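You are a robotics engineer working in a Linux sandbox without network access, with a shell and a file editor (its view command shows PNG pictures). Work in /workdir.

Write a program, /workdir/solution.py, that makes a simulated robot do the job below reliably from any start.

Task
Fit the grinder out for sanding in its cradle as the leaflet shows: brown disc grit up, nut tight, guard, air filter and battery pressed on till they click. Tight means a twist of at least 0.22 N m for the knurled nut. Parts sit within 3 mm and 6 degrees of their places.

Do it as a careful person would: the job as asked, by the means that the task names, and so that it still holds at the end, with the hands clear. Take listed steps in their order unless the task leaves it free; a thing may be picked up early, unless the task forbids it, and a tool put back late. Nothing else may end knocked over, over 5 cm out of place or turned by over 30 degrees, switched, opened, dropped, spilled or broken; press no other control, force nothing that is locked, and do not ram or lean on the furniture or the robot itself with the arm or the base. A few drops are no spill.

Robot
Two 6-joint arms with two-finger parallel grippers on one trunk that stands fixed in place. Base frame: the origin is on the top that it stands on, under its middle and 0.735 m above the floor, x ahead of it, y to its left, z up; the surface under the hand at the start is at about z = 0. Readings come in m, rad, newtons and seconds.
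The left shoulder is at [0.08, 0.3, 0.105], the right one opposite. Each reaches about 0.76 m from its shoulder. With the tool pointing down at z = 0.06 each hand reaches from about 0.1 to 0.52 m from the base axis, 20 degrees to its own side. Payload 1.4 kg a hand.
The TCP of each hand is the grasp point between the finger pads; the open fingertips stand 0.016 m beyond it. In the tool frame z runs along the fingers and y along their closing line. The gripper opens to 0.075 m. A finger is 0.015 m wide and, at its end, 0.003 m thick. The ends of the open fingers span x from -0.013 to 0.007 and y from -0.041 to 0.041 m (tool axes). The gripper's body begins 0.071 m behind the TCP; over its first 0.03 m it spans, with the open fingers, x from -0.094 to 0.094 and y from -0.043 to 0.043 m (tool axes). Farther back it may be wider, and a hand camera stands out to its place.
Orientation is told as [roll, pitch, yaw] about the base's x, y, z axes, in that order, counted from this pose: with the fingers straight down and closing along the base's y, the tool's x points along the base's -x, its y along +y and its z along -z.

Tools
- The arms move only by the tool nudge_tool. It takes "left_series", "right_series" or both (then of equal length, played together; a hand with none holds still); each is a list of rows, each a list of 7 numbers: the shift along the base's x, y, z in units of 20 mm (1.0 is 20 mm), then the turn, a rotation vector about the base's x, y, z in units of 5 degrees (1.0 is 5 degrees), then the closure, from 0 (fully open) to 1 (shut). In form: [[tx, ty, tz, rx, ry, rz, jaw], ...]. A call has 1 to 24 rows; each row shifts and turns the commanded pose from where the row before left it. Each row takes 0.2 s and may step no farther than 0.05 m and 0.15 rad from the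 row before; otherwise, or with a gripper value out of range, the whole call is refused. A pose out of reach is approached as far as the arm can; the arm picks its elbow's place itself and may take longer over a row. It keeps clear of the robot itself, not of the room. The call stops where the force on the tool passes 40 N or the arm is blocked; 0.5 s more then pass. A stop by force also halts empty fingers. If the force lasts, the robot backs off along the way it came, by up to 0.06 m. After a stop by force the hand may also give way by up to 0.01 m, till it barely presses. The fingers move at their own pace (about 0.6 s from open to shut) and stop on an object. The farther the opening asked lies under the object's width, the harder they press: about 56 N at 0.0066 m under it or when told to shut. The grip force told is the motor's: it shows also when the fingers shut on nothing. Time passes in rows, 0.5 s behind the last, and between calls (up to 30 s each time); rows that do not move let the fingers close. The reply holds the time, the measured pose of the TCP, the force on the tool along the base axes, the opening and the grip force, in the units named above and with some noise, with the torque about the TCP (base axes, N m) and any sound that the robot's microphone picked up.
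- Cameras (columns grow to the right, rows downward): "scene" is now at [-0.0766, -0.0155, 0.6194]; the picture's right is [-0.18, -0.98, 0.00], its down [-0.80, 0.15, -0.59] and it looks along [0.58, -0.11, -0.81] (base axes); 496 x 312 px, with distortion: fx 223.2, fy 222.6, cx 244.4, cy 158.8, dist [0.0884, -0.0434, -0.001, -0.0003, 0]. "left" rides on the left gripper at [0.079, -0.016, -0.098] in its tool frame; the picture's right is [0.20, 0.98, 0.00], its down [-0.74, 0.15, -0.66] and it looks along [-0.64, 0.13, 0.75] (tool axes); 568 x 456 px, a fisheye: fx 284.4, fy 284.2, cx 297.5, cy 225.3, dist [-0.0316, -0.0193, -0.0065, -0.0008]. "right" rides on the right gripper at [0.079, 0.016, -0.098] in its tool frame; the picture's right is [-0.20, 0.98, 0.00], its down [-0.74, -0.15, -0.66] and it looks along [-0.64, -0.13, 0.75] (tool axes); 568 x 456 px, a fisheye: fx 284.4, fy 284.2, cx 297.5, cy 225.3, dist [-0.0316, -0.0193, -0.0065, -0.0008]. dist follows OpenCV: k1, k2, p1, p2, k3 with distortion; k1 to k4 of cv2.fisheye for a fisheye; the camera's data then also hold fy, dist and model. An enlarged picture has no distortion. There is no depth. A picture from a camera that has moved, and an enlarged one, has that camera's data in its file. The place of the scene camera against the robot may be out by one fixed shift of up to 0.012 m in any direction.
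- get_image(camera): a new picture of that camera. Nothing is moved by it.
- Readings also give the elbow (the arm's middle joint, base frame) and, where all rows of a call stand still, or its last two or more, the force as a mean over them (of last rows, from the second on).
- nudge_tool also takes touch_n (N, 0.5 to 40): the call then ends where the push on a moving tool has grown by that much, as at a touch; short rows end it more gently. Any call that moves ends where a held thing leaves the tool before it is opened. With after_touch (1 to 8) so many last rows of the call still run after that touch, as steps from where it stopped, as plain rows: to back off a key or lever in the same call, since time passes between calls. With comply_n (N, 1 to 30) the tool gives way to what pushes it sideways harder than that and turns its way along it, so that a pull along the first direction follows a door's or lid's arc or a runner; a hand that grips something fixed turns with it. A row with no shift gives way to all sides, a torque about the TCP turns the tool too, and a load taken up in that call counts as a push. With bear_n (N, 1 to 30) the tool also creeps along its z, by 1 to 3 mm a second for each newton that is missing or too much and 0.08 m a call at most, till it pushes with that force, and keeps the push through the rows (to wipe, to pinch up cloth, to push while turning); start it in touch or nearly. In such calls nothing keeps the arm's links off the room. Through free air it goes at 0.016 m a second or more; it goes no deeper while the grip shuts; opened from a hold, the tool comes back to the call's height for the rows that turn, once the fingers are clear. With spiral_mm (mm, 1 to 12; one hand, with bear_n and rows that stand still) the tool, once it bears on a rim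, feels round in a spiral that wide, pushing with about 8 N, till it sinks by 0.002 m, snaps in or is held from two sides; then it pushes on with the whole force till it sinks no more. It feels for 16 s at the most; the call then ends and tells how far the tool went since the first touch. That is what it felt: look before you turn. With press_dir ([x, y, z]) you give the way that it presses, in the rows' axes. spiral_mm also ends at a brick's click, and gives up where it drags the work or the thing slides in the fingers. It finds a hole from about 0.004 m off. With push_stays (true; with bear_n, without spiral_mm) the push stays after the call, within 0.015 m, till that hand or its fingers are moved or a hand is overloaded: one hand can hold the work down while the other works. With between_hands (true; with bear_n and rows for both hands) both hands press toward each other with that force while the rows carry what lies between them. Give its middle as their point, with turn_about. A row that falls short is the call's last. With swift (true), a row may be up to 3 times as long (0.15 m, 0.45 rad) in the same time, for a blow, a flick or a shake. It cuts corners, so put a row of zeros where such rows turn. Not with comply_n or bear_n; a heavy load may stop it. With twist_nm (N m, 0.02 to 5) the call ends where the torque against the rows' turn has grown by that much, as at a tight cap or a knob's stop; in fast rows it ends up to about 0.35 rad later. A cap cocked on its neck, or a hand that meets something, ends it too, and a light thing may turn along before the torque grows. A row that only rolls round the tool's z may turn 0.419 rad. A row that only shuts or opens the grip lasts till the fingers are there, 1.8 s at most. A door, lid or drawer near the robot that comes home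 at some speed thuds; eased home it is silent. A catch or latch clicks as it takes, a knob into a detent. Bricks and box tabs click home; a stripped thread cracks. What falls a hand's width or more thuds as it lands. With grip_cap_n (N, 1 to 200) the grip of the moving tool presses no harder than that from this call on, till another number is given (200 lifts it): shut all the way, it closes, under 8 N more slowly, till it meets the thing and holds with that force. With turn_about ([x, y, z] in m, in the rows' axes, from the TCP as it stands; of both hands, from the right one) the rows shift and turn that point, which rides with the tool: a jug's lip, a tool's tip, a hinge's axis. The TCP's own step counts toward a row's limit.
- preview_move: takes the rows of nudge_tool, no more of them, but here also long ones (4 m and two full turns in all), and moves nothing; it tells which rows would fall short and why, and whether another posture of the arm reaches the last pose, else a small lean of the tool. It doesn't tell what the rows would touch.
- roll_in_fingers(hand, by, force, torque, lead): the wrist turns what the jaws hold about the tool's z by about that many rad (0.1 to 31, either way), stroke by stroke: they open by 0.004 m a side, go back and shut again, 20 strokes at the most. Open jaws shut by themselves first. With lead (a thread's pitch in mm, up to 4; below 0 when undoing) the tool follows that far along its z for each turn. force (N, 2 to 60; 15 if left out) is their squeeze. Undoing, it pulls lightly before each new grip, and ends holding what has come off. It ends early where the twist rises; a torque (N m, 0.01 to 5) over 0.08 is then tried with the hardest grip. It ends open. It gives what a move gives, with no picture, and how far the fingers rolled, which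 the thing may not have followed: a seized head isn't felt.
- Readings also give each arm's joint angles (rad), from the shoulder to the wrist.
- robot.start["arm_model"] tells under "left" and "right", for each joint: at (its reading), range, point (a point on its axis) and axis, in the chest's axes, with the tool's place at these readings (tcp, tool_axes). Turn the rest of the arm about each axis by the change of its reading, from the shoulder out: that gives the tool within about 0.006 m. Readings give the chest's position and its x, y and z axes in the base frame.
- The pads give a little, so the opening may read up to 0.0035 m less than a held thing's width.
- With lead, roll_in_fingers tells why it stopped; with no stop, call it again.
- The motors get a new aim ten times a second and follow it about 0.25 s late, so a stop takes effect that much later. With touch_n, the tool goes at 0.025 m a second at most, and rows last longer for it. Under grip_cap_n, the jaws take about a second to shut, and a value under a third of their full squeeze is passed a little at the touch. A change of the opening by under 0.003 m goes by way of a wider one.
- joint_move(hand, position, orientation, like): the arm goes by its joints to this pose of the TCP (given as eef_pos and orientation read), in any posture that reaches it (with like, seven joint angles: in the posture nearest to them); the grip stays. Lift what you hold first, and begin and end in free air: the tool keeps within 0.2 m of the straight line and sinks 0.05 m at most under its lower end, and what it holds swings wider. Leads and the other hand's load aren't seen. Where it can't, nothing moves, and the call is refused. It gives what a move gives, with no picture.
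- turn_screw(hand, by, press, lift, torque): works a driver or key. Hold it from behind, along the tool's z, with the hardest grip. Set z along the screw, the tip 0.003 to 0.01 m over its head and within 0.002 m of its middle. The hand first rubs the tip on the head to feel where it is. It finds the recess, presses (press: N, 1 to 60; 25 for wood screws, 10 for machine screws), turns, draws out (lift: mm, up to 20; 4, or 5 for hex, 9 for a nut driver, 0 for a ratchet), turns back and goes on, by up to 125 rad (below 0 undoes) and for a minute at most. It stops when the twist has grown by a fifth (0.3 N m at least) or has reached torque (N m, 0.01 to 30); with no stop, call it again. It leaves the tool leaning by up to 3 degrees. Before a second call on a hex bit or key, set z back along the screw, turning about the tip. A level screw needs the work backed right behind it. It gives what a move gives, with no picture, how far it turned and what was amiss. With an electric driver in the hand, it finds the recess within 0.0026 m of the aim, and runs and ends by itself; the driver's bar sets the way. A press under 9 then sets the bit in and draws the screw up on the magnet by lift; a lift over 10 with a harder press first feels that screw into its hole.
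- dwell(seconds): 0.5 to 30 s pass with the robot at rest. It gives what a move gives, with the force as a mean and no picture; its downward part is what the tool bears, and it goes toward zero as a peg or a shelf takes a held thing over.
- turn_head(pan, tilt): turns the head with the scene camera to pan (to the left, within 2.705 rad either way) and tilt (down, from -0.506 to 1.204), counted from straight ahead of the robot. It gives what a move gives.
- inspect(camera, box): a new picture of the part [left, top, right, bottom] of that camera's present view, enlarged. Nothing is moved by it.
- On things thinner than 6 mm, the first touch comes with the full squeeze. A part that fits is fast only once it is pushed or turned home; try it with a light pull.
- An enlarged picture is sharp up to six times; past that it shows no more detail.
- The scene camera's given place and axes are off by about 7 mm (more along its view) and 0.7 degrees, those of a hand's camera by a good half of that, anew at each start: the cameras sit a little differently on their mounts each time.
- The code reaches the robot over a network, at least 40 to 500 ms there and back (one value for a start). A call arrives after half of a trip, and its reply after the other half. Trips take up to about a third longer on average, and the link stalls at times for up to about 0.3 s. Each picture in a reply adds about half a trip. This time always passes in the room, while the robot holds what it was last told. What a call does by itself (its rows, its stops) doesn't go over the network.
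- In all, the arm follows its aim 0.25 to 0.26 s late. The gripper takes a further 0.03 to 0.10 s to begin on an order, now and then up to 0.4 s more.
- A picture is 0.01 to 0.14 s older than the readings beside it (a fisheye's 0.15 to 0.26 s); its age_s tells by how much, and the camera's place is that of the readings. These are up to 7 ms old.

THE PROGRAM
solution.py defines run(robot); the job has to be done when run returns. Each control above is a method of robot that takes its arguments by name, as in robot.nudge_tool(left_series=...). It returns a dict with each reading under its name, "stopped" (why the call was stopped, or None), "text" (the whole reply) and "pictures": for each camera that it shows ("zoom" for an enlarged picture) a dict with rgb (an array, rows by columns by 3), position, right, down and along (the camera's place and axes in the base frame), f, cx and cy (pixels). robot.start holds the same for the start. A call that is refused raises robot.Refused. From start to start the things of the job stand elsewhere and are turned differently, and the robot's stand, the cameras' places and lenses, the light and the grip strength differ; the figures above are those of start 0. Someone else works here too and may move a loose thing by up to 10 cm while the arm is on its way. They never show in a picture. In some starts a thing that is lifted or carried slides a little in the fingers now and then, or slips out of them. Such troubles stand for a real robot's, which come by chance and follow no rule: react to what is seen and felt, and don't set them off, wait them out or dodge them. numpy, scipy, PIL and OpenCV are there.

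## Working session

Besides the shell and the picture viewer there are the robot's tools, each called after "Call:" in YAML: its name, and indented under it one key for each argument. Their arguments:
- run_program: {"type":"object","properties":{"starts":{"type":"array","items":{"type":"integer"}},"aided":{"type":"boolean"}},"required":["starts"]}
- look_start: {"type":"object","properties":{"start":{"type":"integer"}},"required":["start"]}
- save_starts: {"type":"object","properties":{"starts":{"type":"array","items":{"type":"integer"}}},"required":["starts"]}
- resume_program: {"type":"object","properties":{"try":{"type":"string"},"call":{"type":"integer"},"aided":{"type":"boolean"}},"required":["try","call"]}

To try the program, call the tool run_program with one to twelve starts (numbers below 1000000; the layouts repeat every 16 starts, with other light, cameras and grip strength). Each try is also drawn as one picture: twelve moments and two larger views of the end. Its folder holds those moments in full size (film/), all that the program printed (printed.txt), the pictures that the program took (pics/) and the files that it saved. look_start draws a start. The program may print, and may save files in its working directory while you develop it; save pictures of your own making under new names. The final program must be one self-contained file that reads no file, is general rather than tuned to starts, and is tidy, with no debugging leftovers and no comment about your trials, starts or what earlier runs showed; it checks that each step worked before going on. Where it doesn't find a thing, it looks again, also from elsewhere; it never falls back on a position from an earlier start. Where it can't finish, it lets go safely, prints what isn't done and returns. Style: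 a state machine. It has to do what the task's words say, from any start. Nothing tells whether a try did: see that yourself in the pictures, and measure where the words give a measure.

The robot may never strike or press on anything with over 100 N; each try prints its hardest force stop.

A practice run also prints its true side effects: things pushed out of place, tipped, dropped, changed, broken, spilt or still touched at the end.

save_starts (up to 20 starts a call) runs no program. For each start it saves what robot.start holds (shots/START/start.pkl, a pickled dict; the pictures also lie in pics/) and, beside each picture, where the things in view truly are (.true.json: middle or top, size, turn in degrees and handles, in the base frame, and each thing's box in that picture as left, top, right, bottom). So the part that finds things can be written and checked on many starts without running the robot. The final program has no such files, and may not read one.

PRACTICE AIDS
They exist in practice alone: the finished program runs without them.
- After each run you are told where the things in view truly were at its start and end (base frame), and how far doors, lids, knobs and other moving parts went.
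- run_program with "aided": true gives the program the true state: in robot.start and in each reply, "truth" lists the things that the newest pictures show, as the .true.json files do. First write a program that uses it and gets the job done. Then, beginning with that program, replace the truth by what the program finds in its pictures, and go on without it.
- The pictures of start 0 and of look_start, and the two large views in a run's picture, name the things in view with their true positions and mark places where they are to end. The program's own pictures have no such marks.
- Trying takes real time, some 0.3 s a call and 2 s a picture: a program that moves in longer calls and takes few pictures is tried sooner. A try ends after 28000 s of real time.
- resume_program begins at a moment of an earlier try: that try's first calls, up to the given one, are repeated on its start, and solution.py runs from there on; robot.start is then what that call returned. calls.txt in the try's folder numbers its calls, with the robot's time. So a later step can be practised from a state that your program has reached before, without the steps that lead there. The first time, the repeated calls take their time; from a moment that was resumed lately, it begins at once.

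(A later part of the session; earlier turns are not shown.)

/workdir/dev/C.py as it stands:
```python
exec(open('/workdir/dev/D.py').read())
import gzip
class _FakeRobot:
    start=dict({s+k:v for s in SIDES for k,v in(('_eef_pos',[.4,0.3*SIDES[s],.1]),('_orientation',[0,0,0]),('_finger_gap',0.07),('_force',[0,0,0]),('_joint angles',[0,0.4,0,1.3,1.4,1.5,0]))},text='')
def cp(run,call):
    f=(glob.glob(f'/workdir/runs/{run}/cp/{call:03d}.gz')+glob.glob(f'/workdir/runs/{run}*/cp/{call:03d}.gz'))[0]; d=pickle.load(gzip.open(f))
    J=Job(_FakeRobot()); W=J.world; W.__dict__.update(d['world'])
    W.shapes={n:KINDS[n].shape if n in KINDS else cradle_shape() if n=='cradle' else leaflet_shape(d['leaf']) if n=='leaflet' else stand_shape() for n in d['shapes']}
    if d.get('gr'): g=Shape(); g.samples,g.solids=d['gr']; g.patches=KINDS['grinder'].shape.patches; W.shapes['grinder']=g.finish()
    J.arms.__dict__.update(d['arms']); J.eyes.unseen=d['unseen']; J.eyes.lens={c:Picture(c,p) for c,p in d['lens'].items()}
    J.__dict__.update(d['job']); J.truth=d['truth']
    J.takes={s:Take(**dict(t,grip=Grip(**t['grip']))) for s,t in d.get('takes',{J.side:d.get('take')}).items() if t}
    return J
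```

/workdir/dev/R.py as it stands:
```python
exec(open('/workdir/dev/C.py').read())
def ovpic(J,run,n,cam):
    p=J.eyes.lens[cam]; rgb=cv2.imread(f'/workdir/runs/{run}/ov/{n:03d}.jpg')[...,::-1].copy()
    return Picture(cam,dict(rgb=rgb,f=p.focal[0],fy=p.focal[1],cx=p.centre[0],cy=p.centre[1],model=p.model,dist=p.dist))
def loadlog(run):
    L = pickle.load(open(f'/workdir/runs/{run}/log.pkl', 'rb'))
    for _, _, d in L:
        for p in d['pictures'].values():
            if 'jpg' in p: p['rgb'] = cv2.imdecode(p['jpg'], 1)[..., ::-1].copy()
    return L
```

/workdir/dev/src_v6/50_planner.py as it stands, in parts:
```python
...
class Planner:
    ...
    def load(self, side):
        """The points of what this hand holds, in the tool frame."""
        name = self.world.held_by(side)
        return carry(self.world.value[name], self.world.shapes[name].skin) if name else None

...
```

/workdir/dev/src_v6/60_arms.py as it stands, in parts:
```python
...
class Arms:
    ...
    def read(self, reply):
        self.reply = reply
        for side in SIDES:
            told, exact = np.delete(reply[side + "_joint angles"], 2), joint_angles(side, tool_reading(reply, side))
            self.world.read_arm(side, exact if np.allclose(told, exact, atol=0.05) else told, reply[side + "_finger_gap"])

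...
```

```bash
cd /workdir && cat src/90_job.py
```

```text
# ---------------------------------------------------------------------------------------------------------------------
# The job
# ---------------------------------------------------------------------------------------------------------------------

# How far a thing may have been shifted since it was last seen, from the least on.
AT_REST = (spread((0.1, 0.1, 0.01), (0.01, 0.01, 0.1)), spread((6, 6, 0.1), (0.1, 0.1, 6)))
IN_CRADLE = (spread(0.05, 0.03), spread((3, 1, 0.7), (1.5, 0.3, 0.5)))
IN_FINGERS = (spread((0.1, 0.03, 0.1), (0.05, 0.2, 0.05)), spread((4, 0.5, 4), (2, 8, 2)))
ON_SEAT = (spread((0.5, 0.5, 2), 1.5), spread((2, 2, 7), 5))

AROUND = np.array(lattice((-0.03, 0, 0.03), (-0.03, 0, 0.03), (0.01, 0.04)))

MOST_SETBACKS, MOST_SHIFTS, MOST_LOOKS = 12, 9, 8
DRAG_PUSH, MOST_PUSH, PULL = 3, 20, 0.015
LIGHT_GRIP, FULL_GRIP, EMPTY_GAP = 10, 200, 0.0006
NUT_PITCH, MOST_NUT_TURNS = 0.0014, 9
JOINTS_TWIST, SEATED_TWIST, TIGHT_TWIST = 0.2, 0.25, 0.45


class Job:
    """A state machine: each state is a method that returns the next one."""

    def __init__(self, robot):
        self.world = World()
        self.arms, self.eyes = Arms(robot, self.world), Eyes(robot, self.world)
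        self.planner, self.chooser = Planner(self.world), Chooser(self.world)
        self.to_do, self.unsure = list(PARTS), ["right", "left"]
        self.side, self.takes, self.tried, self.spin = "left", {}, [], np.eye(4)
        self.handled = False
        self.shifts = self.setbacks = self.attempts = 0
        self.stroke, self.turns, self.caught, self.free_twists = None, 0, False, [JOINTS_TWIST]

    def run(self):
        state = self.survey
        while state:
            try:
                state = state()
            except (Setback, self.arms.robot.Refused) as setback:
                state = self.recover(setback)

    def recover(self, setback):
        print(f"Setback: {setback}.")
        self.setbacks += 1
        return self.take_stock if self.setbacks <= MOST_SETBACKS else self.give_up

    @property
    def name(self):
        return self.to_do[0]

    @property
    def part(self):
        return PARTS[self.name]

    @property
    def take(self):
        return self.takes[self.side]

    @property
    def holder(self):
        """What the part moves with: a hand, the grinder, or nothing."""
        return self.world.parent[self.name] if self.name in self.world.shapes else None

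    # Getting about and looking

    def try_travel(self, side, goal, opening=None, thorough=False):
        """Takes an arm to these joint angles, once the other is out of its way; tells whether there was a clear way."""
        if side != self.side and self.holder != self.side:
            self.park()
        self.side = side
        self.arms.renew_aim(side)
        gap = self.world.gap[side] if opening is None else opening
        path = self.planner.route(side, goal, gap, thorough)
        if path is None:
            return False
        legs = self.planner.legs(side, path, gap)
        for leg, pace, jaws in zip(legs, (STEADY, BRISK, STEADY), (None, opening, opening)):
            if len(leg) and self.arms.follow(side, leg, pace, jaws):
                raise Setback("the arm was stopped on its way")
        return True

    def travel(self, side, goal, opening=None):
        if not self.try_travel(side, goal, opening, thorough=True):
            raise Setback("no clear way was found")

    def park(self):
        if np.abs(self.world.true_joints(self.side) - PARK).max() > 0.15:
            self.travel(self.side, PARK)

    def draw_back(self, wider=(0,)):
        """Opens the hand and draws it back, by the opening and the way that leave the most room."""
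        world, side = self.world, self.side
        here, obstacles = world.pose(side), self.planner.obstacles()
        ways = [np.array([near_as_can(side, shift(*unit(share * EZ - here[:3, 2]) * k) @ here) for k in (0.008, 0.016, 0.027, 0.04)])
                for share in ((0, 0.5, 2, 100) if abs(here[2, 1]) < 0.5 else (0,))]
        way, opening = max(product(ways, np.minimum(world.gap[side] + np.array(wider), FULL_GAP)), key=lambda pair: (
            self.planner.clearance(side, *pair, obstacles, close=True).clip(max=AMPLE_CLEARANCE).mean()))
        if any(wider):
            self.arms.jaws(side, opening)
        self.arms.follow(side, way, SLOW, free=False)

    def let_go(self):
        self.draw_back((0.005, 0.009, 0.014))

    def look_from_near(self, points, sides=SIDES, former=None):
        """Brings a hand's camera to a new place that shows the most of these points; tells whether there is one."""
        views = self.eyes.viewpoints(self.planner, points, sides, former)
        return any(self.try_travel(side, joints, FULL_GAP) for side, joints in views[:6])

    def look_about(self, picture):
        """Learns from all the standing things that a picture shows; tells whether they fit it."""
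        names = [name for name in ("grinder", "cradle", *list(KINDS)[1:])
                 if name in self.world.shapes and not self.world.parent[name]
                 and self.eyes.share_in_view(picture.camera, self.eyes.points_of(name), (name,)) > 0.25]
        return bool(names) and self.world.observe_all(picture, names)

    def calibrate(self, side):
        """A hand's look at the grinder tells the errors of that arm's joints."""
        points = self.eyes.points_of("grinder")
        top = points[points[:, 2] > 0.09]
        return any(self.look_from_near(top, [side]) and self.look_about(self.eyes.whole(side)) for _ in range(3))

    def hunt(self, names):
        """Looks at the unseen parts of the table, by the scene camera and then by hand, till these things are found."""
        def missing():
            return [name for name in names if name not in self.world.shapes]

        self.park()
        picture = self.eyes.scene_survey(self.eyes.unseen)
        if picture:
            self.eyes.search(picture, missing())
        if "grinder" in self.world.shapes:
            self.unsure = [side for side in self.unsure if not self.calibrate(side)]
        middle = self.world.pose("grinder")[:3, 3] if "grinder" in self.world.shapes else TABLE[WORK_AREA].mean(0)
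        for reach in (0.2, 0.3, 1, 1, 1, 1):
            if missing() and self.look_from_near(TABLE[self.eyes.unseen & (norm(TABLE - middle, axis=2) < reach)] + 0.005 * EZ):
                picture = self.eyes.whole(self.side)
                self.look_about(picture)
                self.eyes.search(picture, missing())
        return not missing()

    def seek_fallen(self, name):
        """Looks for a thing in whatever way it may lie, till a guess from one picture is borne out by another."""
        eyes, guesses, blots, aimed_at = self.eyes, [], [], np.full(3, np.inf)
        self.park()
        picture = eyes.scene_survey(WORK_AREA)
        for _ in range(MOST_LOOKS):
            colours = picture and eyes.colours_of(picture)
            if colours:
                if eyes.confirm(picture, colours, name, guesses + eyes.on_stand(name)):
                    return True
                guesses = eyes.guesses(picture, colours, name) + [guess for guess in guesses if norm(guess.middle - aimed_at) > 0.08]
                eyes.mark_seen(picture)
                blots += eyes.blots(picture, colours, KINDS[name].shape)[:2] * (picture.camera == "scene")
            while guesses and not self.look_from_near(guesses[0].points, former=guesses[0].eye):
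                guesses = [guess for guess in guesses if norm(guess.middle - guesses[0].middle) > 0.03]
            if not (guesses or self.look_from_near(TABLE[eyes.unseen] + 0.005 * EZ)
                    or (blots and self.look_from_near(blots.pop(0) + AROUND))):
                break
            aimed_at = guesses[0].middle if guesses else aimed_at
            picture = eyes.whole(self.side)
            self.look_about(picture)
        return False

    def check_stands(self):
        """A falling part may knock a disc off its stand, and that may come to lie on top of it."""
        self.park()
        for name in filter(self.eyes.has_left_stand, KINDS):
            self.eyes.lose(name)
            self.seek_fallen(name)

    def share_shown(self, take):
        """How much of the part the hand's camera will show on the way in."""
        joints = near_as_can(take.side, take.tool(self.world.pose(self.name), LEAST_HOVER))
        return self.eyes.as_if(take.side, joints).share_in_view(take.side, self.eyes.points_of(self.name), (self.name, take.side))

    def look_at_rest(self, picture, needed):
        if self.holder in SIDES:
            if not self.is_seen_in_hand(picture):
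                raise Setback(f"the {self.part.title} is not in the other hand")
            return
        if self.name == "nut" and self.handled and self.flip_nut(picture):
            self.world.rest_if_flat("nut")
            raise Setback("the nut lies the other way up")
        upright = adjoint(pose(0 * EZ, self.world.pose(self.name)[:3, :3].T))
        fit = self.world.track(picture, self.name, [upright @ upset @ upright.T for upset in AT_REST], needed)
        if fit.count and fit.quality < needed:
            self.eyes.refute(self.name)
            raise Setback(f"the {self.part.title} is no longer where it was")
        least = max(0.6 * self.take.ease - 0.02 - 0.1 * self.setbacks, 0.001)
        if self.chooser.take_ease(self.name, self.world.pose(self.name), [self.take]) < least:
            raise Setback(f"the {self.part.title} has less room than it seemed")

    # The part in the hand

    def is_gripped(self):
        width = self.take.grip.width
        return self.side not in self.arms.emptied and self.world.gap[self.side] > max(width - 0.006, 0.6 * width - 0.001)

    def is_seen_in_hand(self, picture, upsets=IN_FINGERS):
        """Where the part is hidden, the fingers' opening has to vouch for it. Far from where it was, it has to fit surely."""
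        world, name, before = self.world, self.name, self.world.copy()
        rates = adjoint(inverse(world.value[name]))
        fit = world.track(picture, name, [rates @ upset @ rates.T for upset in upsets])
        if KINDS[name].level and fit.quality < SURE_FIT and norm((world.value[name] - before.value[name])[:3, 3]) > 0.02:
            world.become(before)
            return False
        return fit.quality >= FAIR_FIT or (not fit.count and not KINDS[name].level)

    def best_of(self, picture, values, upset):
        """Of these other places that the part may have against its holder, the one that fits best, and how well."""
        qualities = []
        for value in values:
            twin = self.world.copy()
            twin.value[self.name] = value
            qualities.append(twin.track(picture, self.name, [upset]).quality)
        return values[np.argmax(qualities)], max(qualities)

    def flip_nut(self, picture):
        """The nut looks much the same either way up, unless it is seen from very near. Tells whether it was mistaken."""
        (_, before), (flipped, after) = (self.best_of(picture, [self.world.value["nut"] @ flip], spread(2, 5))
                                         for flip in (np.eye(4), overturn(7)))
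        if after < max(before + 0.1, FAIR_FIT):
            return False
        self.world.put("nut", flipped, spread(2, 5), self.holder)
        return True

    def has_swung(self, picture):
        """Tells whether the part is seen to have swung far about the line between the fingertips."""
        swings = shift(z=0.01) @ turn(1, np.arange(-48, 49, 12) * DEG) @ shift(z=-0.01) @ self.world.value[self.name]
        hold, quality = self.best_of(picture, swings, spread(4, 4))
        if quality > GOOD_FIT:
            self.world.value[self.name] = hold
        return quality > GOOD_FIT and self.is_seen_in_hand(picture)

    def is_held(self):
        if not self.is_gripped():
            return False
        picture = self.eyes.close_up(self.side, self.eyes.points_of(self.name))
        if self.name == "nut" and self.flip_nut(picture):
            self.takes[self.side] = replace(self.take, direct=True)
        return self.is_seen_in_hand(picture) or self.has_swung(picture)

    def check_hold(self):
        if not self.is_held():
            raise Setback(f"the {self.part.title} is not in the hand")

    def points_at_seat(self):
        around = np.array(lattice((-0.03, 0.03), (-0.03, 0.03), (0.09, 0.13)))
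        return np.vstack([self.eyes.points_of(self.name), carry(self.world.pose("grinder") @ self.part.at(0), around)])

    def look_at_grinder(self, camera):
        """Returns a picture of the seat. If the grinder does not fit a hand's picture, that arm's errors are sought anew."""
        picture = self.eyes.close_up(camera, self.points_at_seat())
        fit = self.world.track(picture, "grinder", IN_CRADLE)
        if camera in SIDES and fit.count > 100 and fit.quality < FAIR_FIT:
            self.world.loosen(camera + " offset", np.diag(JOINT_OFFSET ** 2) / 4)
            if not self.look_about(self.eyes.whole(camera)):
                raise Setback("the grinder is not where it seemed")
        return picture

    def look_at_seat(self, *cameras):
        """Measures the held part against the grinder. A hand sees its disc edge-on, so the scene camera has the say."""
        seen, flat = False, KINDS[self.name].level
        for camera in ((self.side, "scene") if flat else cameras) if self.is_gripped() else ():
            picture = self.look_at_grinder(camera)
            seen |= self.is_seen_in_hand(picture, IN_FINGERS[:1] if flat and camera in SIDES else IN_FINGERS)
        if not seen:
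            raise Setback(f"the {self.part.title} is not in the hand")

    def tool_over_seat(self, height):
        place = self.world.pose("grinder") @ self.part.at(height) @ self.spin @ turn(1, self.part.lean)
        return place @ inverse(self.world.value[self.name])

    def on_grinder(self):
        return self.world.relative(self.name, "grinder")[0]

    def off_seat(self):
        """The part's place against its seat, in the grinder's axes."""
        return self.on_grinder()[:3, 3] - self.part.seat

    def height(self):
        return self.on_grinder()[2, 3]

    def lower(self, height, enough):
        """Lowers the part to a height, and circles there till it has got under enough; tells whether it has."""
        for radius in (0, 0.002, 0.0035):
            goal = self.tool_over_seat(height)
            circling = [shift(*radius * way) @ goal for way in (*circle(12), 0 * EZ) if radius]
            way = [*self.arms.straight(self.side, self.world.pose(self.side), goal), *(joint_angles(self.side, T) for T in circling)]
            self.arms.follow(self.side, way, SLOW, free=False)
            self.look_at_seat(self.side, "scene")
            if self.height() < enough and norm(self.off_seat()[:2]) < self.part.play:
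                return True
        return False

    def is_on_seat(self, camera, height):
        """Looks whether the part that was let go lies level at this height of its seat."""
< truncated lines 298-379 >
...2] > top + 0.003 or lean_of(self.on_grinder()) > 8 * DEG
        if elsewhere or (self.part.clicks and not self.arms.clicks):
            return self.approach
        self.world.attach(self.name, "grinder")
        return self.reach_nut if self.name == "nut" else self.verify

    def approach(self):
        world, name = self.world, self.name
        takes = self.chooser.best_takes(name, self.shifts < 2 and not KINDS[name].level, self.tried)
        takes = [take for take in takes if take.direct or self.shifts < MOST_SHIFTS][:16]
        for take in sorted(takes, key=lambda take: -take.score - 0.6 * min(self.share_shown(take), 0.4)):
            lookout = near_as_can(take.side, shift(z=0.02) @ take.tool(world.pose(name), HOVER))
            if self.try_travel(take.side, lookout, take.grip.opening):
                self.takes[take.side] = take
                break
        else:
            self.eyes.lose(name)
            raise Setback(f"the {self.part.title} cannot be gripped where it lies")
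        picture = self.eyes.whole(self.side)
        self.look_about(picture)
        self.look_at_rest(picture, GOOD_FIT)
        return self.go_on if name in self.to_do[1:] and (self.take.slide is None or self.shifts > 3) else self.close_in

    def close_in(self):
        world, name, side, take = self.world, self.name, self.side, self.take
        self.tried.append(take)
        past = 0 if take.grip.on_rim or self.holder in SIDES else -0.003
        way = [take.tool(world.pose(name), back) for back in (0.05, LEAST_HOVER)]
        self.arms.follow(side, [near_as_can(side, way[0]), joint_angles(side, way[1])], STEADY)
        self.look_at_rest(self.eyes.close_up(side, self.eyes.points_of(name)), FAIR_FIT)
        way = np.array([take.tool(world.pose(name), back) for back in (0.026, 0.018, 0.009, past)])
        self.arms.home_in(side, way[0], way[1, :3, 3] - way[0, :3, 3])
        if self.arms.follow(side, joint_angles(side, way[1:]), SLOW, free=False):
            raise Setback("the hand was stopped on its way in")
        return self.grasp if take.slide is None else self.drag

    def drag(self):
        world, name, take = self.world, self.name, self.take
        self.shifts, self.tried = self.shifts + 1, []
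        way = joint_angles(self.side, np.array(take.way_on(world.pose(name))))
        self.arms.follow(self.side, way, SLOW, free=False, push=DRAG_PUSH)
        world.value[name] = shift(*take.slide[-1, :3]) @ world.value[name]
        world.loosen(name, spread((4, 4, 0), 0))
        self.arms.glide(self.side, shift(z=0.01) @ world.pose(self.side), SLOW, free=False)
        self.draw_back()
        return self.approach

    def grasp(self):
        world, arms, name, side, held = self.world, self.arms, self.name, self.side, self.take.grip.held
        giver, self.handled = self.holder in SIDES and self.holder, True
        arms.emptied.discard(side)
        if self.take.grip.on_rim and not giver:
            arms.jaws(side, 0.0, grip_cap_n=LIGHT_GRIP)
            arms.glide(side, shift(z=0.03) @ world.pose(side), SLOW, free=False)
        if self.take.grip.push:
            arms.bear(side, arms.aim[side], world.pose(side)[:3, 3], np.linspace(0, self.take.grip.push, 5))
        arms.jaws(side, self.take.grip.shut_to, grip_cap_n=FULL_GRIP)
        if not self.is_gripped():
            if not giver:
                self.eyes.lose(name)
            raise Setback(f"the fingers missed the {self.part.title}")
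        world.put(name, inverse(held), adjoint(held) @ spread((3, 0.7, 3), (1.5, 4, 1.5)) @ adjoint(held).T, side)
        self.attempts = arms.clicks = 0
        return self.withdraw if giver else self.lift

    def hand_over(self):
        """The other hand takes the part over in the air, by a grip that suits it better."""
        for joints, take in islice(self.chooser.meetings(self.name, self.side), 12 * (self.shifts <= MOST_SHIFTS)):
            if self.try_travel(other(take.side), joints, thorough=True):
                self.check_hold()
                if self.try_travel(take.side, near_as_can(take.side, take.tool(self.world.pose(self.name), HOVER)), take.grip.opening):
                    self.takes[take.side] = take
                    self.look_at_rest(self.eyes.whole(take.side), FAIR_FIT)
                    return self.close_in
        self.side = self.holder
        return self.put_down

    def withdraw(self):
        """The hand that gave the part lets go of it."""
        self.side = other(self.holder)
        self.let_go()
        self.park()
        self.side = self.holder
        self.check_hold()
        return self.carry if self.take.direct else self.set_aside

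    def put_down(self):
        """Lays the part on a free spot of the table in whatever way it is held."""
        world, name, side = self.world, self.name, self.side
        points = np.vstack([self.planner.load(side), hand_balls(side, round(world.gap[side] / MM))[:, :3]])
        for spot, tilt in product(self.chooser.free_spots(name), (20, 40)):
            tool = pointing(np.arctan2(*(spot - base_of(side)[:2])[::-1]), tilt * DEG)
            tool = shift(*spot - (tool @ world.value[name])[:2, 3], -carry(tool, points)[:, 2].min()) @ tool
            if self.try_travel(side, joint_angles(side, shift(z=0.04) @ tool), thorough=True):
                self.arms.glide(side, tool, SLOW, free=False)
                self.eyes.lose(name)
                self.let_go()
                return self.find if self.setbacks <= MOST_SETBACKS else self.give_up
        raise Setback(f"there is no room to put the {self.part.title} down")

    def lift(self):
        world, side = self.world, self.side
        here = world.pose(side)
        ways = [np.array([near_as_can(side, shift(*way * k) @ here) for k in (0.02, 0.035, HOVER)]) for way in (EZ, -here[:3, 2])]
        obstacles, load = self.planner.obstacles(), self.planner.load(side)
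        way = max(ways, key=lambda Q: min(0.01, self.planner.clearance(side, Q, world.gap[side], obstacles, load).min()))
        self.arms.follow(side, way, STEADY)
        self.check_hold()
        return self.carry if self.take.direct else self.set_aside

    def set_aside(self):
        world, name, side = self.world, self.name, self.side
        self.shifts, self.tried = self.shifts + 1, []
        place = None if KINDS[name].level else self.chooser.resting_place(name, side, inverse(world.value[name]), world.gap[side])
        if place is None:
            return self.hand_over if self.setbacks <= MOST_SETBACKS else self.put_down
        self.travel(side, joint_angles(side, shift(z=0.03) @ place @ inverse(world.value[name])))
        self.check_hold()
        self.arms.glide(side, shift(z=-0.003) @ place @ inverse(world.value[name]), SLOW, free=False)
        world.attach(name, None)
        self.let_go()
        world.loosen(name, spread(2, 2))
        world.rest(name, place)
        self.arms.follow(side, [near_as_can(side, shift(z=0.02) @ world.pose(side))], STEADY)
        return self.approach if self.setbacks <= MOST_SETBACKS else self.give_up

    def carry(self):
        world, name, side, part = self.world, self.name, self.side, self.part
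        self.attempts += 1
        eases = self.chooser.seat_ease(name, side, inverse(world.value[name]), world.gap[side])
        if eases.max() <= 0 or self.attempts > 3:
            return self.set_aside
        self.spin = spins_of(name)[np.argmax(eases + 0.1 * (np.roll(eases, 1) + np.roll(eases, -1)))]
        self.travel(side, near_as_can(side, self.tool_over_seat(part.clear + 0.025)))
        self.look_at_seat("scene", side)
        return self.align

    def align(self):
        side, height = self.side, self.part.entry + 0.005
        self.arms.glide(side, self.tool_over_seat(height + 0.009), SLOW)
        self.look_at_seat(side, "scene")
        for _ in range(4):
            self.arms.settle(side, self.tool_over_seat(height))
            arrived = norm(self.off_seat()[:2]) < 0.8 * MM
            self.look_at_seat(side)
            if arrived and norm(self.off_seat()[:2]) < 3 * MM:
                break
        return self.insert

    def insert(self):
        part = self.part
        inside = part.entry - part.lead_in
        if not self.lower(max(inside - 0.0067, part.release - 0.002), max(inside, part.release + 0.002)):
            if self.height() > inside + 0.0028 or norm(self.off_seat()[:2]) > 0.0015:
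                raise Setback(f"the {part.title} does not go on")
        if self.height() > part.release + 0.003 and not self.lower(part.release, part.release + 0.006):
            raise Setback(f"the {part.title} jams")
        return self.press if part.clicks and not self.arms.clicks else self.release

    def press(self):
        """Pushes ever harder till the part clicks. If none is heard, a light pull tells whether it is fast."""
        arms, side = self.arms, self.side
        aim, force = arms.aim[side], 0
        point = (self.world.pose(side)[:3, 3] + 2 * self.world.pose(self.name)[:3, 3]) / 3
        while not arms.clicks and force < MOST_PUSH:
            arms.bear(side, aim, point, force + np.array([1, 2, 3, 3]))
            force += 3
        arms.bear(side, aim, point, np.linspace(force, 0, 5))
        if not arms.clicks:
            seated = self.world.pose(side)
            arms.glide(side, shift(z=PULL) @ seated, SLOW, free=False)
            self.look_at_seat(side, "scene")
            if self.off_seat()[2] > PULL / 3:
                raise Setback(f"the {self.part.title} did not click")
            arms.glide(side, seated, SLOW, free=False)
        return self.release

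    def release(self):
        self.world.attach(self.name, "grinder")
        self.let_go()
        return self.reach_nut if self.name == "nut" else self.verify

    def reach_nut(self):
        side, grip, angles = self.chooser.stroke()
        self.takes[side], self.stroke = Take(side, grip, np.eye(4), -EZ, 1, True), turn(2, angles) @ grip.tool
        self.travel(side, near_as_can(side, self.tools_at_nut(0.03)[0]), grip.opening)
        for above in (0.03, 0.012):
            self.arms.follow(side, [near_as_can(side, self.tools_at_nut(above)[0])], SLOW)
            threaded = self.is_threaded()
        self.arms.home_in(side, self.tools_at_nut()[0])
        return self.try_nut if not threaded else self.tighten if self.height() < self.part.seat[2] + 0.003 else self.screw

    def try_nut(self):
        """A light pull tells whether the nut has caught the thread. If it comes off, it is set on anew."""
        world, side = self.world, self.side
        self.pinch_nut()
        here, height = world.pose(side), self.height()
        world.attach("nut", side)
        world.loosen("nut", spread(1.5, 3))
        self.arms.glide(side, shift(z=SPINDLE_TOP + 0.008 - height) @ here, SLOW, free=False)
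        self.look_at_seat(side, "scene")
        if self.height() > height + 0.005:
            self.turns = 0
            raise Setback("the nut has not caught the thread")
        self.arms.glide(side, here, SLOW, free=False)
        self.caught = True
        return self.release

    def screw(self):
        """One stroke; once the joints' friction is taken up, a growing twist cuts it short."""
        self.pinch_nut()
        self.turn_hand(self.tools_at_nut()[:2], free=False)
        if self.turn_hand(self.tools_at_nut()[2:], free=False, twist_nm=SEATED_TWIST):
            self.let_go()
            return self.reach_nut
        self.free_twists.append(self.twist())
        self.swing_back()
        turned = (len(self.stroke) - 1) * STROKE_STEP / 360
        self.turns += turned
        self.world.value["nut"] = self.part.at(max(self.height() - NUT_PITCH * turned, self.part.seat[2]))
        if self.turns > MOST_NUT_TURNS:
            self.turns, self.caught = 0, False
            raise Setback("the nut does not run down")
        return self.screw if self.turns > 1 or self.is_threaded() else self.try_nut

    def tighten(self):
        """Step by step, till the twist has grown well past what is asked."""
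        self.pinch_nut()
        for step, tool in enumerate(self.tools_at_nut()[1:]):
            if self.turn_hand(tool[None], SLOW, free=False):
                raise Setback("the fingers slipped off the nut")
            twist = self.twist() - np.median(self.free_twists)
            if twist > TIGHT_TWIST:
                self.let_go()
                return self.verify
            if step > 3 and twist < TIGHT_TWIST / 3:
                break
        self.swing_back(step)
        return self.screw

    def verify(self):
        self.check_seat(self.part.seat[2])
        shapes, seat = self.world.shapes, self.part.at(self.part.seat[2]) @ turn(2, yaw_of(self.on_grinder()))
        shapes["grinder"] = shapes["grinder"].with_part(shapes.pop(self.name), seat)
        return self.go_on

    def go_on(self):
        self.to_do.pop(0)
        self.shifts, self.setbacks, self.tried, self.handled = 0, 0, [], False
        return self.find if self.to_do else self.finish

    def take_stock(self):
        """After a setback: finds out whether the hand still has the part, and gets it clear."""
        if self.holder == other(self.side):
            self.let_go()
            self.park()
            self.side = self.holder
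        world, side = self.world, self.side
        if self.holder == side:
            if self.part.clicks and self.arms.clicks and norm(self.off_seat()) < 0.01:
                return self.release
            rise = self.part.clear + 0.02 - self.height() if norm(self.off_seat()[:2]) < 0.02 else 0.02
            way = raised(np.linspace(0, max(rise, 0.01), 6)[1:]) @ world.pose(side)
            self.arms.follow(side, [near_as_can(side, T) for T in way], STEADY)
            if self.is_held():
                return self.carry if self.take.direct else self.set_aside
            if world.gap[side] > self.take.grip.shut_to + EMPTY_GAP:
                return self.put_down
            self.eyes.lose(self.name)
        if self.planner.clearance(side, world.true_joints(side)[None], world.gap[side], self.planner.obstacles()) < ROUTE_CLEARANCE:
            self.let_go()
        return self.reach_nut if self.name == "nut" and self.holder == "grinder" else self.find

    def finish(self):
        self.park()
        print("The grinder is fitted out for sanding.")

    def give_up(self):
        """Puts down what the hand holds, draws the arm back and tells what is left."""
        if self.holder in SIDES and self.setbacks == MOST_SETBACKS + 1 and self.is_gripped():
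            self.setbacks += 1
            return self.set_aside
        with suppress(Setback):
            if self.holder not in SIDES:
                self.let_go()
            self.park()
        print("Not done: " + ", ".join(part.title for name, part in PARTS.items() if name in self.to_do) + ".")


def run(robot):
    Job(robot).run()
```

```bash
cd /workdir && sed -n 296,382p src/90_job.py
```

```text
    def is_on_seat(self, camera, height):
        """Looks whether the part that was let go lies level at this height of its seat."""
        world, name = self.world, self.name
        world.put(name, self.part.at(height) @ self.spin, spread(0.3, 0.5), "grinder")
        if world.track(self.look_at_grinder(camera), name, ON_SEAT).quality < FAIR_FIT:
            return None
        off = inverse(self.part.at(height) @ self.spin) @ self.on_grinder()
        return norm(off[:3, 3]) < 0.003 and lean_of(off) < 6 * DEG

    def check_seat(self, height):
        self.world.value[self.name] = self.part.at(height) @ self.spin
        self.park()
        sits = self.is_on_seat("scene", height)
        if not sits and self.look_from_near(self.eyes.points_of(self.name)):
            sits = self.is_on_seat(self.side, height)
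        if sits is None:
            self.eyes.lose(self.name)
        if not sits:
            raise Setback(f"the {self.part.title} does not sit in its place")

    # The nut on the spindle

    def tools_at_nut(self, above=0.0):
        return self.world.pose("grinder") @ shift(z=NUT_GRIP_HEIGHT + above) @ self.stroke

    def is_threaded(self):
        """Looks whether the nut stands straight on the spindle, and as high as its turns should have left it."""
        height = max(self.part.release - NUT_PITCH * self.turns, self.part.seat[2])
        if self.is_on_seat(self.side, height) is None:
            self.eyes.lose("nut")
            raise Setback("the nut is not on the spindle")
        straight = lean_of(self.on_grinder()) < 2.5 * DEG and norm(self.off_seat()[:2]) < 0.0012
        return self.caught or (straight and self.height() > height - 0.004)

    def pinch_nut(self):
        self.arms.emptied.discard(self.side)
        self.arms.jaws(self.side, 0.0)
        if not self.is_gripped():
            raise Setback("the nut is not between the fingers")

    def turn_hand(self, tools, pace=SWINGING, **options):
        return self.arms.follow(self.side, joint_angles(self.side, tools), pace, **options)

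    def twist(self):
        """The reading of the twist about the spindle; it includes the joints' friction."""
        lever = self.world.pose(self.side)[:3, 3] - self.world.pose("nut")[:3, 3]
        return self.arms.reply[self.side + "_wrist_torque"][2] + np.cross(lever, self.arms.reply[self.side + "_force"])[2]

    def swing_back(self, step=-1):
        self.arms.jaws(self.side, self.take.grip.opening)
        if self.turn_hand(self.tools_at_nut()[step::-1]):
            raise Setback("the hand was stopped at the nut")

    # The states

    def survey(self):
        for side in SIDES:
            self.eyes.mount_hand_camera(side, self.arms.reply)
        self.eyes.mount_scene_camera()
        for side in SIDES:
            self.arms.follow(side, [np.r_[self.world.joints[side][0], PARK[1:]], PARK])
        self.hunt(KINDS)
        return self.look_ahead

    def look_ahead(self):
        """A flange that has to be dragged clear is dragged at once, before the guard narrows the room."""
        takes = {"grinder", "flange"} <= set(self.world.shapes) and self.chooser.best_takes("flange", True, [])
        if takes and takes[0].slide is not None:
            self.to_do.insert(0, "flange")
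        return self.find

    def find(self):
        """A part that has been handled or has left its stand may lie anyhow, or even on its seat; others stand upright."""
        for name in ("grinder", self.name):
            unseen, fallen = self.eyes.unseen.copy(), name == self.name and (self.handled or self.eyes.on_stand(name))
            if name in self.world.shapes or (not fallen and self.hunt([name])):
                continue
            self.check_stands()
            self.eyes.unseen = unseen
            if name != self.name or not self.seek_fallen(name):
                self.eyes.unseen = WORK_AREA.copy()
                raise Setback(f"the {name} was not found")
        off, top = self.off_seat(), self.part.release - self.part.seat[2] if self.name == "nut" else 0
        elsewhere = norm(off[:2]) > 0.003 or off[2] > top + 0.003 or lean_of(self.on_grinder()) > 8 * DEG
        if elsewhere or (self.part.clicks and not self.arms.clicks):
            return self.approach
        self.world.attach(self.name, "grinder")
```

```bash
cd /workdir && cat > /tmp/jm.py <<'EOF'
exec(open('/workdir/dev/R.py').read())
import glob,os,pickle
for run in ['050_start160','050_start206','050_start210','050_start218','050_start37','048_start179','048_start187']:
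    L=pickle.load(open(f'/workdir/runs/{run}/log.pkl','rb'))
    for i,(n,a,d) in enumerate(L):
        if n=='joint_move':
            o='left' if a['hand']=='right' else 'right'
            p=L[i-1][2]
            print(run,i,a['hand'],'other before',np.round(p[o+'_eef_pos'],4),'after',np.round(d[o+'_eef_pos'],4), 'next', np.round(L[i+1][2][o+'_eef_pos'],4) if i+1<len(L) else None)
EOF
python3 /tmp/jm.py
```

```text
050_start160 125 right other before [0.3458 0.4581 0.3734] after [0.3458 0.4581 0.3734] next [0.3458 0.4581 0.3734]
050_start206 112 left other before [ 0.3548 -0.4573  0.3832] after [ 0.3548 -0.4573  0.3833] next [ 0.3546 -0.4573  0.3836]
050_start210 65 left other before [ 0.351  -0.4647  0.3842] after [ 0.351  -0.4647  0.3842] next [ 0.351  -0.4647  0.3842]
050_start218 140 left other before [ 0.3578 -0.4503  0.3857] after [ 0.3578 -0.4503  0.3857] next [ 0.3579 -0.4503  0.3857]
050_start218 163 left other before [ 0.3579 -0.4503  0.3857] after [ 0.3579 -0.4503  0.3857] next [ 0.3579 -0.4503  0.3857]
050_start218 186 left other before [ 0.3579 -0.4503  0.3857] after [ 0.3579 -0.4503  0.3857] next [ 0.3579 -0.4503  0.3857]
050_start37 32 right other before [0.3602 0.4473 0.3933] after [0.3602 0.4474 0.3933] next [0.3602 0.4474 0.3933]
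050_start37 182 right other before [0.3627 0.4436 0.4016] after [0.3627 0.4436 0.4016] next [0.3625 0.4438 0.4016]Traceback (most recent call last):
  File "/tmp/jm.py", line 9, in <module>
    print(run,i,a['hand'],'other before',np.round(p[o+'_eef_pos'],4),'after',np.round(d[o+'_eef_pos'],4), 'next', np.round(L[i+1][2][o+'_eef_pos'],4) if i+1<len(L) else None)
                                                  ~^^^^^^^^^^^^^^
KeyError: 'right_eef_pos'
```

```bash
cd /workdir && cat > solution.py <<'EOF'
import numpy as np
def run(robot):
    up=[[0,0,1.5,0,0,0,0]]*4
    r=robot.nudge_tool(left_series=up,right_series=up)
    def cyc(tag):
        r=robot.nudge_tool(left_series=[[-1,-1,-1,0,0,0,0]]*2+[[0.5,0.5,0.5,0,0,0,0]]*4)
        print(tag,r['left_eef_pos'],r['left_orientation'])
        return r
    cyc('a');r=cyc('b')
    for k in range(3):
        r=robot.joint_move(hand='right',position=r['right_eef_pos'],orientation=r['right_orientation'],like=r['right_joint angles'])
        print('jm',r['left_eef_pos'])
        r=cyc('c%d'%k)
    r=cyc('d')
    # a stop of the other hand
    r=robot.nudge_tool(right_series=[[0,0,0,0,0,1,0]]*8,twist_nm=0.02)
    print('stop',r['stopped'])
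    r=cyc('e')
    r=robot.nudge_tool(right_series=[[0,0,0.3,0,0,0,0]]*8,touch_n=0.5)
    print('stop',r['stopped'])
    r=cyc('f')
    r=robot.turn_head(pan=0.1,tilt=0.9)
    r=cyc('g')
    r=robot.dwell(seconds=1)
    r=cyc('h')
    r=robot.nudge_tool(right_series=[[2,0,0,0,0,0,0]]*12)
    print('reach',r['stopped'],r['text'][:300])
    r=cyc('i')
EOF
```

```text
(no output)
```

Call:
run_program:
  starts: [1]
  aided: true

```text
start 1: the program ran to its end; ended at 31 s after 20 calls; force stops 0; side effects: none; picture: runs/051_start1/film.png
truly, at the start (base frame, m): steel flange middle [0.276, 0.173, 0.004], turned 78.0 degrees; red backing pad middle [0.28, 0.24, 0.069], turned -90.0 degrees; brown sanding disc middle [0.42, 0.24, 0.061], turned -90.0 degrees; black guard middle [0.193, -0.317, 0.027], turned -173.0 degrees; knurled nut middle [0.316, -0.274, 0.007], turned 83.0 degrees; orange air filter middle [0.197, -0.071, 0.022], turned 14.0 degrees; battery pack middle [0.512, -0.333, 0.05], turned 126.0 degrees; blue sanding disc middle [0.36, 0.37, 0.061], turned -90.0 degrees; cordless grinder middle [0.411, -0.006, 0.096], turned -90.0 degrees; torch middle [0.67, 0.44, 0.022], turned -102.0 degrees; leaflet middle [0.631, 0.068, 0.133], turned -94.0 degrees; lid middle [0.67, -0.47, 0.153], turned -80.0 degrees; penetrating oil can middle [0.67, -0.47, 0.081], turned -80.0 degrees
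truly, at the end (base frame, m): steel flange middle [0.276, 0.173, 0.004], turned 78.0 degrees; red backing pad middle [0.28, 0.24, 0.069], turned -90.0 degrees; brown sanding disc middle [0.42, 0.24, 0.061], turned -90.0 degrees; black guard middle [0.193, -0.317, 0.027], turned -173.0 degrees; knurled nut middle [0.316, -0.274, 0.007], turned 83.0 degrees; orange air filter middle [0.197, -0.071, 0.022], turned 14.0 degrees; battery pack middle [0.512, -0.333, 0.05], turned 126.0 degrees; blue sanding disc middle [0.36, 0.37, 0.061], turned -90.0 degrees; cordless grinder middle [0.411, -0.006, 0.096], turned -90.0 degrees; lid middle [0.67, -0.47, 0.153], turned -80.0 degrees; penetrating oil can middle [0.67, -0.47, 0.081], turned -80.0 degrees; leaflet middle [0.631, 0.068, 0.133], turned -94.0 degrees; torch middle [0.67, 0.44, 0.022], turned -102.0 degrees
a [0.3995, 0.29, 0.1515] [-0.018, -0.024, 0.012]
b [0.3997, 0.2894, 0.1521] [-0.019, -0.025, 0.012]
jm [0.3955, 0.2898, 0.1529]
c0 [0.399, 0.2899, 0.1514] [-0.017, -0.024, 0.012]
jm [0.395, 0.2903, 0.1525]
c1 [0.3992, 0.2906, 0.1515] [-0.017, -0.024, 0.012]
jm [0.3953, 0.2908, 0.1522]
c2 [0.3992, 0.2898, 0.1515] [-0.018, -0.024, 0.012]
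d [0.3993, 0.29, 0.1524] [-0.018, -0.024, 0.012]
stop None
e [0.3985, 0.2901, 0.1525] [-0.018, -0.026, 0.012]
stop stopped in row 2 (right hand): the force on the tool changed by as much as was asked; the commanded pose now lies on the row's line, as far along as the tool got
f [0.3965, 0.2869, 0.1534] [-0.019, -0.035, 0.017]
g [0.3952, 0.288, 0.1534] [-0.019, -0.035, 0.018]
h [0.396, 0.288, 0.1538] [-0.019, -0.035, 0.017]
reach None clock: 29.6
left_eef_pos: [0.3924, 0.2884, 0.1542]
left_orientation: [-0.019, -0.017, 0.012]
left_force: [-6.7, -1.5, -5.0]
left_wrist_torque: [0.0, -0.1, 0.06]
left_finger_gap: 0.075
left_gripper_force: 0.0
left_joint angles: [0.021, 0.407, 0.0, 1.215, 1.503, 1.553, 0.033]
left_elbow: [0.1828, 0.29
i [0.3968, 0.2872, 0.1537] [-0.02, -0.035, 0.017]
```

```bash
cd /workdir && cat > solution.py <<'EOF'
import numpy as np
def run(robot):
    up=[[0,0,1.5,0,-1.5,0,0]]*6
    r=robot.nudge_tool(left_series=up,right_series=up)
    print(r['text'][-300:])
    def cyc(tag):
        r=robot.nudge_tool(left_series=[[-1,-1,-1,0,0,0,0]]*2+[[0.5,0.5,0.5,0,0,0,0]]*4)
        print(tag,r['left_eef_pos'],r['left_orientation'],'out of reach' in r['text'])
        return r
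    cyc('a');r=cyc('b')
    for k in range(2):
        r=robot.joint_move(hand='right',position=r['right_eef_pos'],orientation=r['right_orientation'],like=r['right_joint angles'])
        print('jm',r['left_eef_pos'])
        r=cyc('c%d'%k)
    r=cyc('d')
    for k in range(2):
        r=robot.nudge_tool(right_series=[[0,0,-0.3,0,0,0,0]]*8,touch_n=0.5)
        print('stop',r['stopped'],r['left_eef_pos'])
        r=cyc('f')
    for k in range(2):
        r=robot.nudge_tool(right_series=[[0,0,0.3,0,0,0,0]]*8,touch_n=0.5)
        print('stop',r['stopped'],r['left_eef_pos'])
        r=robot.joint_move(hand='right',position=r['right_eef_pos'],orientation=r['right_orientation'],like=r['right_joint angles'])
        r=cyc('g')
    for k in range(2):
        r=robot.nudge_tool(right_series=[[0,0,0,0,0,1-2*k,0]]*8,twist_nm=0.02)
        print('stop',r['stopped'])
        r=cyc('e')
EOF
```

```text
(no output)
```

Call:
run_program:
  starts: [1,160]
  aided: true

```text
start 1: the program ran to its end; ended at 36 s after 22 calls; force stops 0; side effects: none; picture: runs/052_start1/film.png
truly, at the start (base frame, m): steel flange middle [0.276, 0.173, 0.004], turned 78.0 degrees; red backing pad middle [0.28, 0.24, 0.069], turned -90.0 degrees; brown sanding disc middle [0.42, 0.24, 0.061], turned -90.0 degrees; black guard middle [0.193, -0.317, 0.027], turned -173.0 degrees; knurled nut middle [0.316, -0.274, 0.007], turned 83.0 degrees; orange air filter middle [0.197, -0.071, 0.022], turned 14.0 degrees; battery pack middle [0.512, -0.333, 0.05], turned 126.0 degrees; blue sanding disc middle [0.36, 0.37, 0.061], turned -90.0 degrees; cordless grinder middle [0.411, -0.006, 0.096], turned -90.0 degrees; torch middle [0.67, 0.44, 0.022], turned -102.0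 degrees; leaflet middle [0.631, 0.068, 0.133], turned -94.0 degrees; lid middle [0.67, -0.47, 0.153], turned -80.0 degrees; penetrating oil can middle [0.67, -0.47, 0.081], turned -80.0 degrees
truly, at the end (base frame, m): steel flange middle [0.276, 0.173, 0.004], turned 78.0 degrees; red backing pad middle [0.28, 0.24, 0.069], turned -90.0 degrees; brown sanding disc middle [0.42, 0.24, 0.061], turned -90.0 degrees; black guard middle [0.193, -0.317, 0.027], turned -173.0 degrees; knurled nut middle [0.316, -0.274, 0.007], turned 83.0 degrees; orange air filter middle [0.197, -0.071, 0.022], turned 14.0 degrees; battery pack middle [0.512, -0.333, 0.05], turned 126.0 degrees; blue sanding disc middle [0.36, 0.37, 0.061], turned -90.0 degrees; lid middle [0.67, -0.47, 0.153], turned -80.0 degrees; cordless grinder middle [0.411, -0.006, 0.096], turned -90.0 degrees; leaflet middle [0.631, 0.068, 0.133], turned -94.0 degrees; penetrating oil can middle [0.67, -0.47, 0.081], turned -80.0 degrees; torch middle [0.67, 0.44, 0.022], turned -102.0 degrees
ow: [0.0521, -0.2998, 0.3671]
left joints allow a turn about the tool's z of: [2.094, -2.094]
right joints allow a turn about the tool's z of: [2.094, -2.094]
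chest position: [-0.0, -0.0001, 0.105]
chest axes: [[1.0, 0.0, 0.0001], [0.0, 1.0, 0.0], [-0.0001, 0.0, 1.0]]
head pan, tilt: [-0.134, 0.888]
a [0.3994, 0.2941, 0.292] [-0.016, -0.794, 0.023] False
b [0.4005, 0.2931, 0.2924] [-0.016, -0.794, 0.021] False
jm [0.398, 0.2922, 0.2909]
c0 [0.3994, 0.2937, 0.2921] [-0.016, -0.795, 0.021] False
jm [0.3974, 0.2931, 0.2904]
c1 [0.3999, 0.2939, 0.2922] [-0.016, -0.794, 0.021] False
d [0.4005, 0.2931, 0.2917] [-0.016, -0.794, 0.021] False
stop stopped in row 2 (right hand): the force on the tool changed by as much as was asked; the commanded pose now lies on the row's line, as far along as the tool got [0.3981, 0.2924, 0.2903]
f [0.3997, 0.2934, 0.2896] [-0.01, -0.803, 0.032] False
stop stopped in row 2 (right hand): the force on the tool changed by as much as was asked; the commanded pose now lies on the row's line, as far along as the tool got [0.3975, 0.2926, 0.2882]
f [0.3992, 0.2935, 0.2876] [-0.007, -0.808, 0.038] False
stop stopped in row 2 (right hand): the force on the tool changed by as much as was asked; the commanded pose now lies on the row's line, as far along as the tool got [0.3973, 0.2927, 0.2865]
g [0.3987, 0.2944, 0.2862] [-0.003, -0.817, 0.049] False
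stop stopped in row 2 (right hand): the force on the tool changed by as much as was asked; the commanded pose now lies on the row's line, as far along as the tool got [0.3961, 0.2932, 0.2846]
g [0.3975, 0.2945, 0.2847] [-0.002, -0.824, 0.058] False
stop None
e [0.3981, 0.2938, 0.2848] [-0.002, -0.825, 0.058] False
stop None
e [0.3964, 0.2931, 0.283] [-0.002, -0.819, 0.053] False

start 160: the program ran to its end; ended at 40 s after 22 calls; force stops 0; side effects: none; picture: runs/052_start160/film.png
truly, at the start (base frame, m): steel flange middle [0.204, 0.011, 0.004], turned 80.0 degrees; red backing pad middle [0.28, 0.14, 0.069], turned -90.0 degrees; brown sanding disc middle [0.42, 0.14, 0.061], turned -90.0 degrees; black guard middle [0.282, -0.467, 0.027], turned 73.0 degrees; knurled nut middle [0.416, 0.071, 0.007], turned -121.0 degrees; orange air filter middle [0.123, -0.175, 0.022], turned 45.0 degrees; battery pack middle [0.272, -0.17, 0.05], turned -176.0 degrees; blue sanding disc middle [0.36, 0.27, 0.061], turned -90.0 degrees; cordless grinder middle [0.411, -0.106, 0.096], turned -90.0 degrees; torch middle [0.67, 0.34, 0.022], turned -102.0 degrees; leaflet middle [0.66, -0.058, 0.133], turned -89.0 degrees; lid middle [0.67, -0.57, 0.153], turned -80.0 degrees; penetrating oil can middle [0.67, -0.57, 0.081], turned -80.0 degrees
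truly, at the end (base frame, m): steel flange middle [0.204, 0.011, 0.004], turned 80.0 degrees; red backing pad middle [0.28, 0.14, 0.069], turned -90.0 degrees; brown sanding disc middle [0.42, 0.14, 0.061], turned -90.0 degrees; black guard middle [0.282, -0.467, 0.027], turned 73.0 degrees; knurled nut middle [0.416, 0.071, 0.007], turned -121.0 degrees; orange air filter middle [0.123, -0.175, 0.022], turned 45.0 degrees; battery pack middle [0.272, -0.17, 0.05], turned -176.0 degrees; blue sanding disc middle [0.36, 0.27, 0.061], turned -90.0 degrees; cordless grinder middle [0.411, -0.106, 0.096], turned -90.0 degrees; torch middle [0.67, 0.34, 0.022], turned -102.0 degrees; leaflet middle [0.66, -0.058, 0.133], turned -89.0 degrees; lid middle [0.67, -0.57, 0.153], turned -80.0 degrees
ht_elbow: [0.0527, -0.3007, 0.3676]
left joints allow a turn about the tool's z of: [2.094, -2.094]
right joints allow a turn about the tool's z of: [2.094, -2.094]
chest position: [-0.0, -0.0001, 0.1049]
chest axes: [[1.0, 0.0, 0.0], [0.0, 1.0, 0.0], [0.0, 0.0, 1.0]]
head pan, tilt: [-0.435, 0.876]
a [0.4013, 0.2947, 0.2943] [-0.019, -0.799, 0.026] False
b [0.399, 0.293, 0.2949] [-0.019, -0.799, 0.026] False
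jm [0.3965, 0.292, 0.2933]
c0 [0.4, 0.2915, 0.2939] [-0.017, -0.801, 0.026] False
jm [0.3976, 0.2908, 0.2923]
c1 [0.4004, 0.2914, 0.2934] [-0.018, -0.801, 0.026] False
d [0.3985, 0.2919, 0.294] [-0.018, -0.801, 0.026] False
stop stopped in row 2 (right hand): the force on the tool changed by as much as was asked; the commanded pose now lies on the row's line, as far along as the tool got [0.3963, 0.2908, 0.2929]
f [0.3991, 0.2891, 0.2922] [-0.023, -0.81, 0.04] False
stop stopped in row 2 (right hand): the force on the tool changed by as much as was asked; the commanded pose now lies on the row's line, as far along as the tool got [0.3969, 0.2883, 0.2909]
f [0.3992, 0.287, 0.291] [-0.026, -0.822, 0.051] False
stop stopped in row 2 (right hand): the force on the tool changed by as much as was asked; the commanded pose now lies on the row's line, as far along as the tool got [0.3971, 0.2858, 0.2897]
g [0.3996, 0.2847, 0.29] [-0.033, -0.832, 0.061] False
stop stopped in row 2 (right hand): the force on the tool changed by as much as was asked; the commanded pose now lies on the row's line, as far along as the tool got [0.398, 0.2836, 0.2891]
g [0.3981, 0.2821, 0.2887] [-0.038, -0.841, 0.073] False
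stop None
e [0.4002, 0.2815, 0.2877] [-0.038, -0.841, 0.073] False
stop None
e [0.4, 0.2824, 0.2893] [-0.038, -0.843, 0.073] False
```

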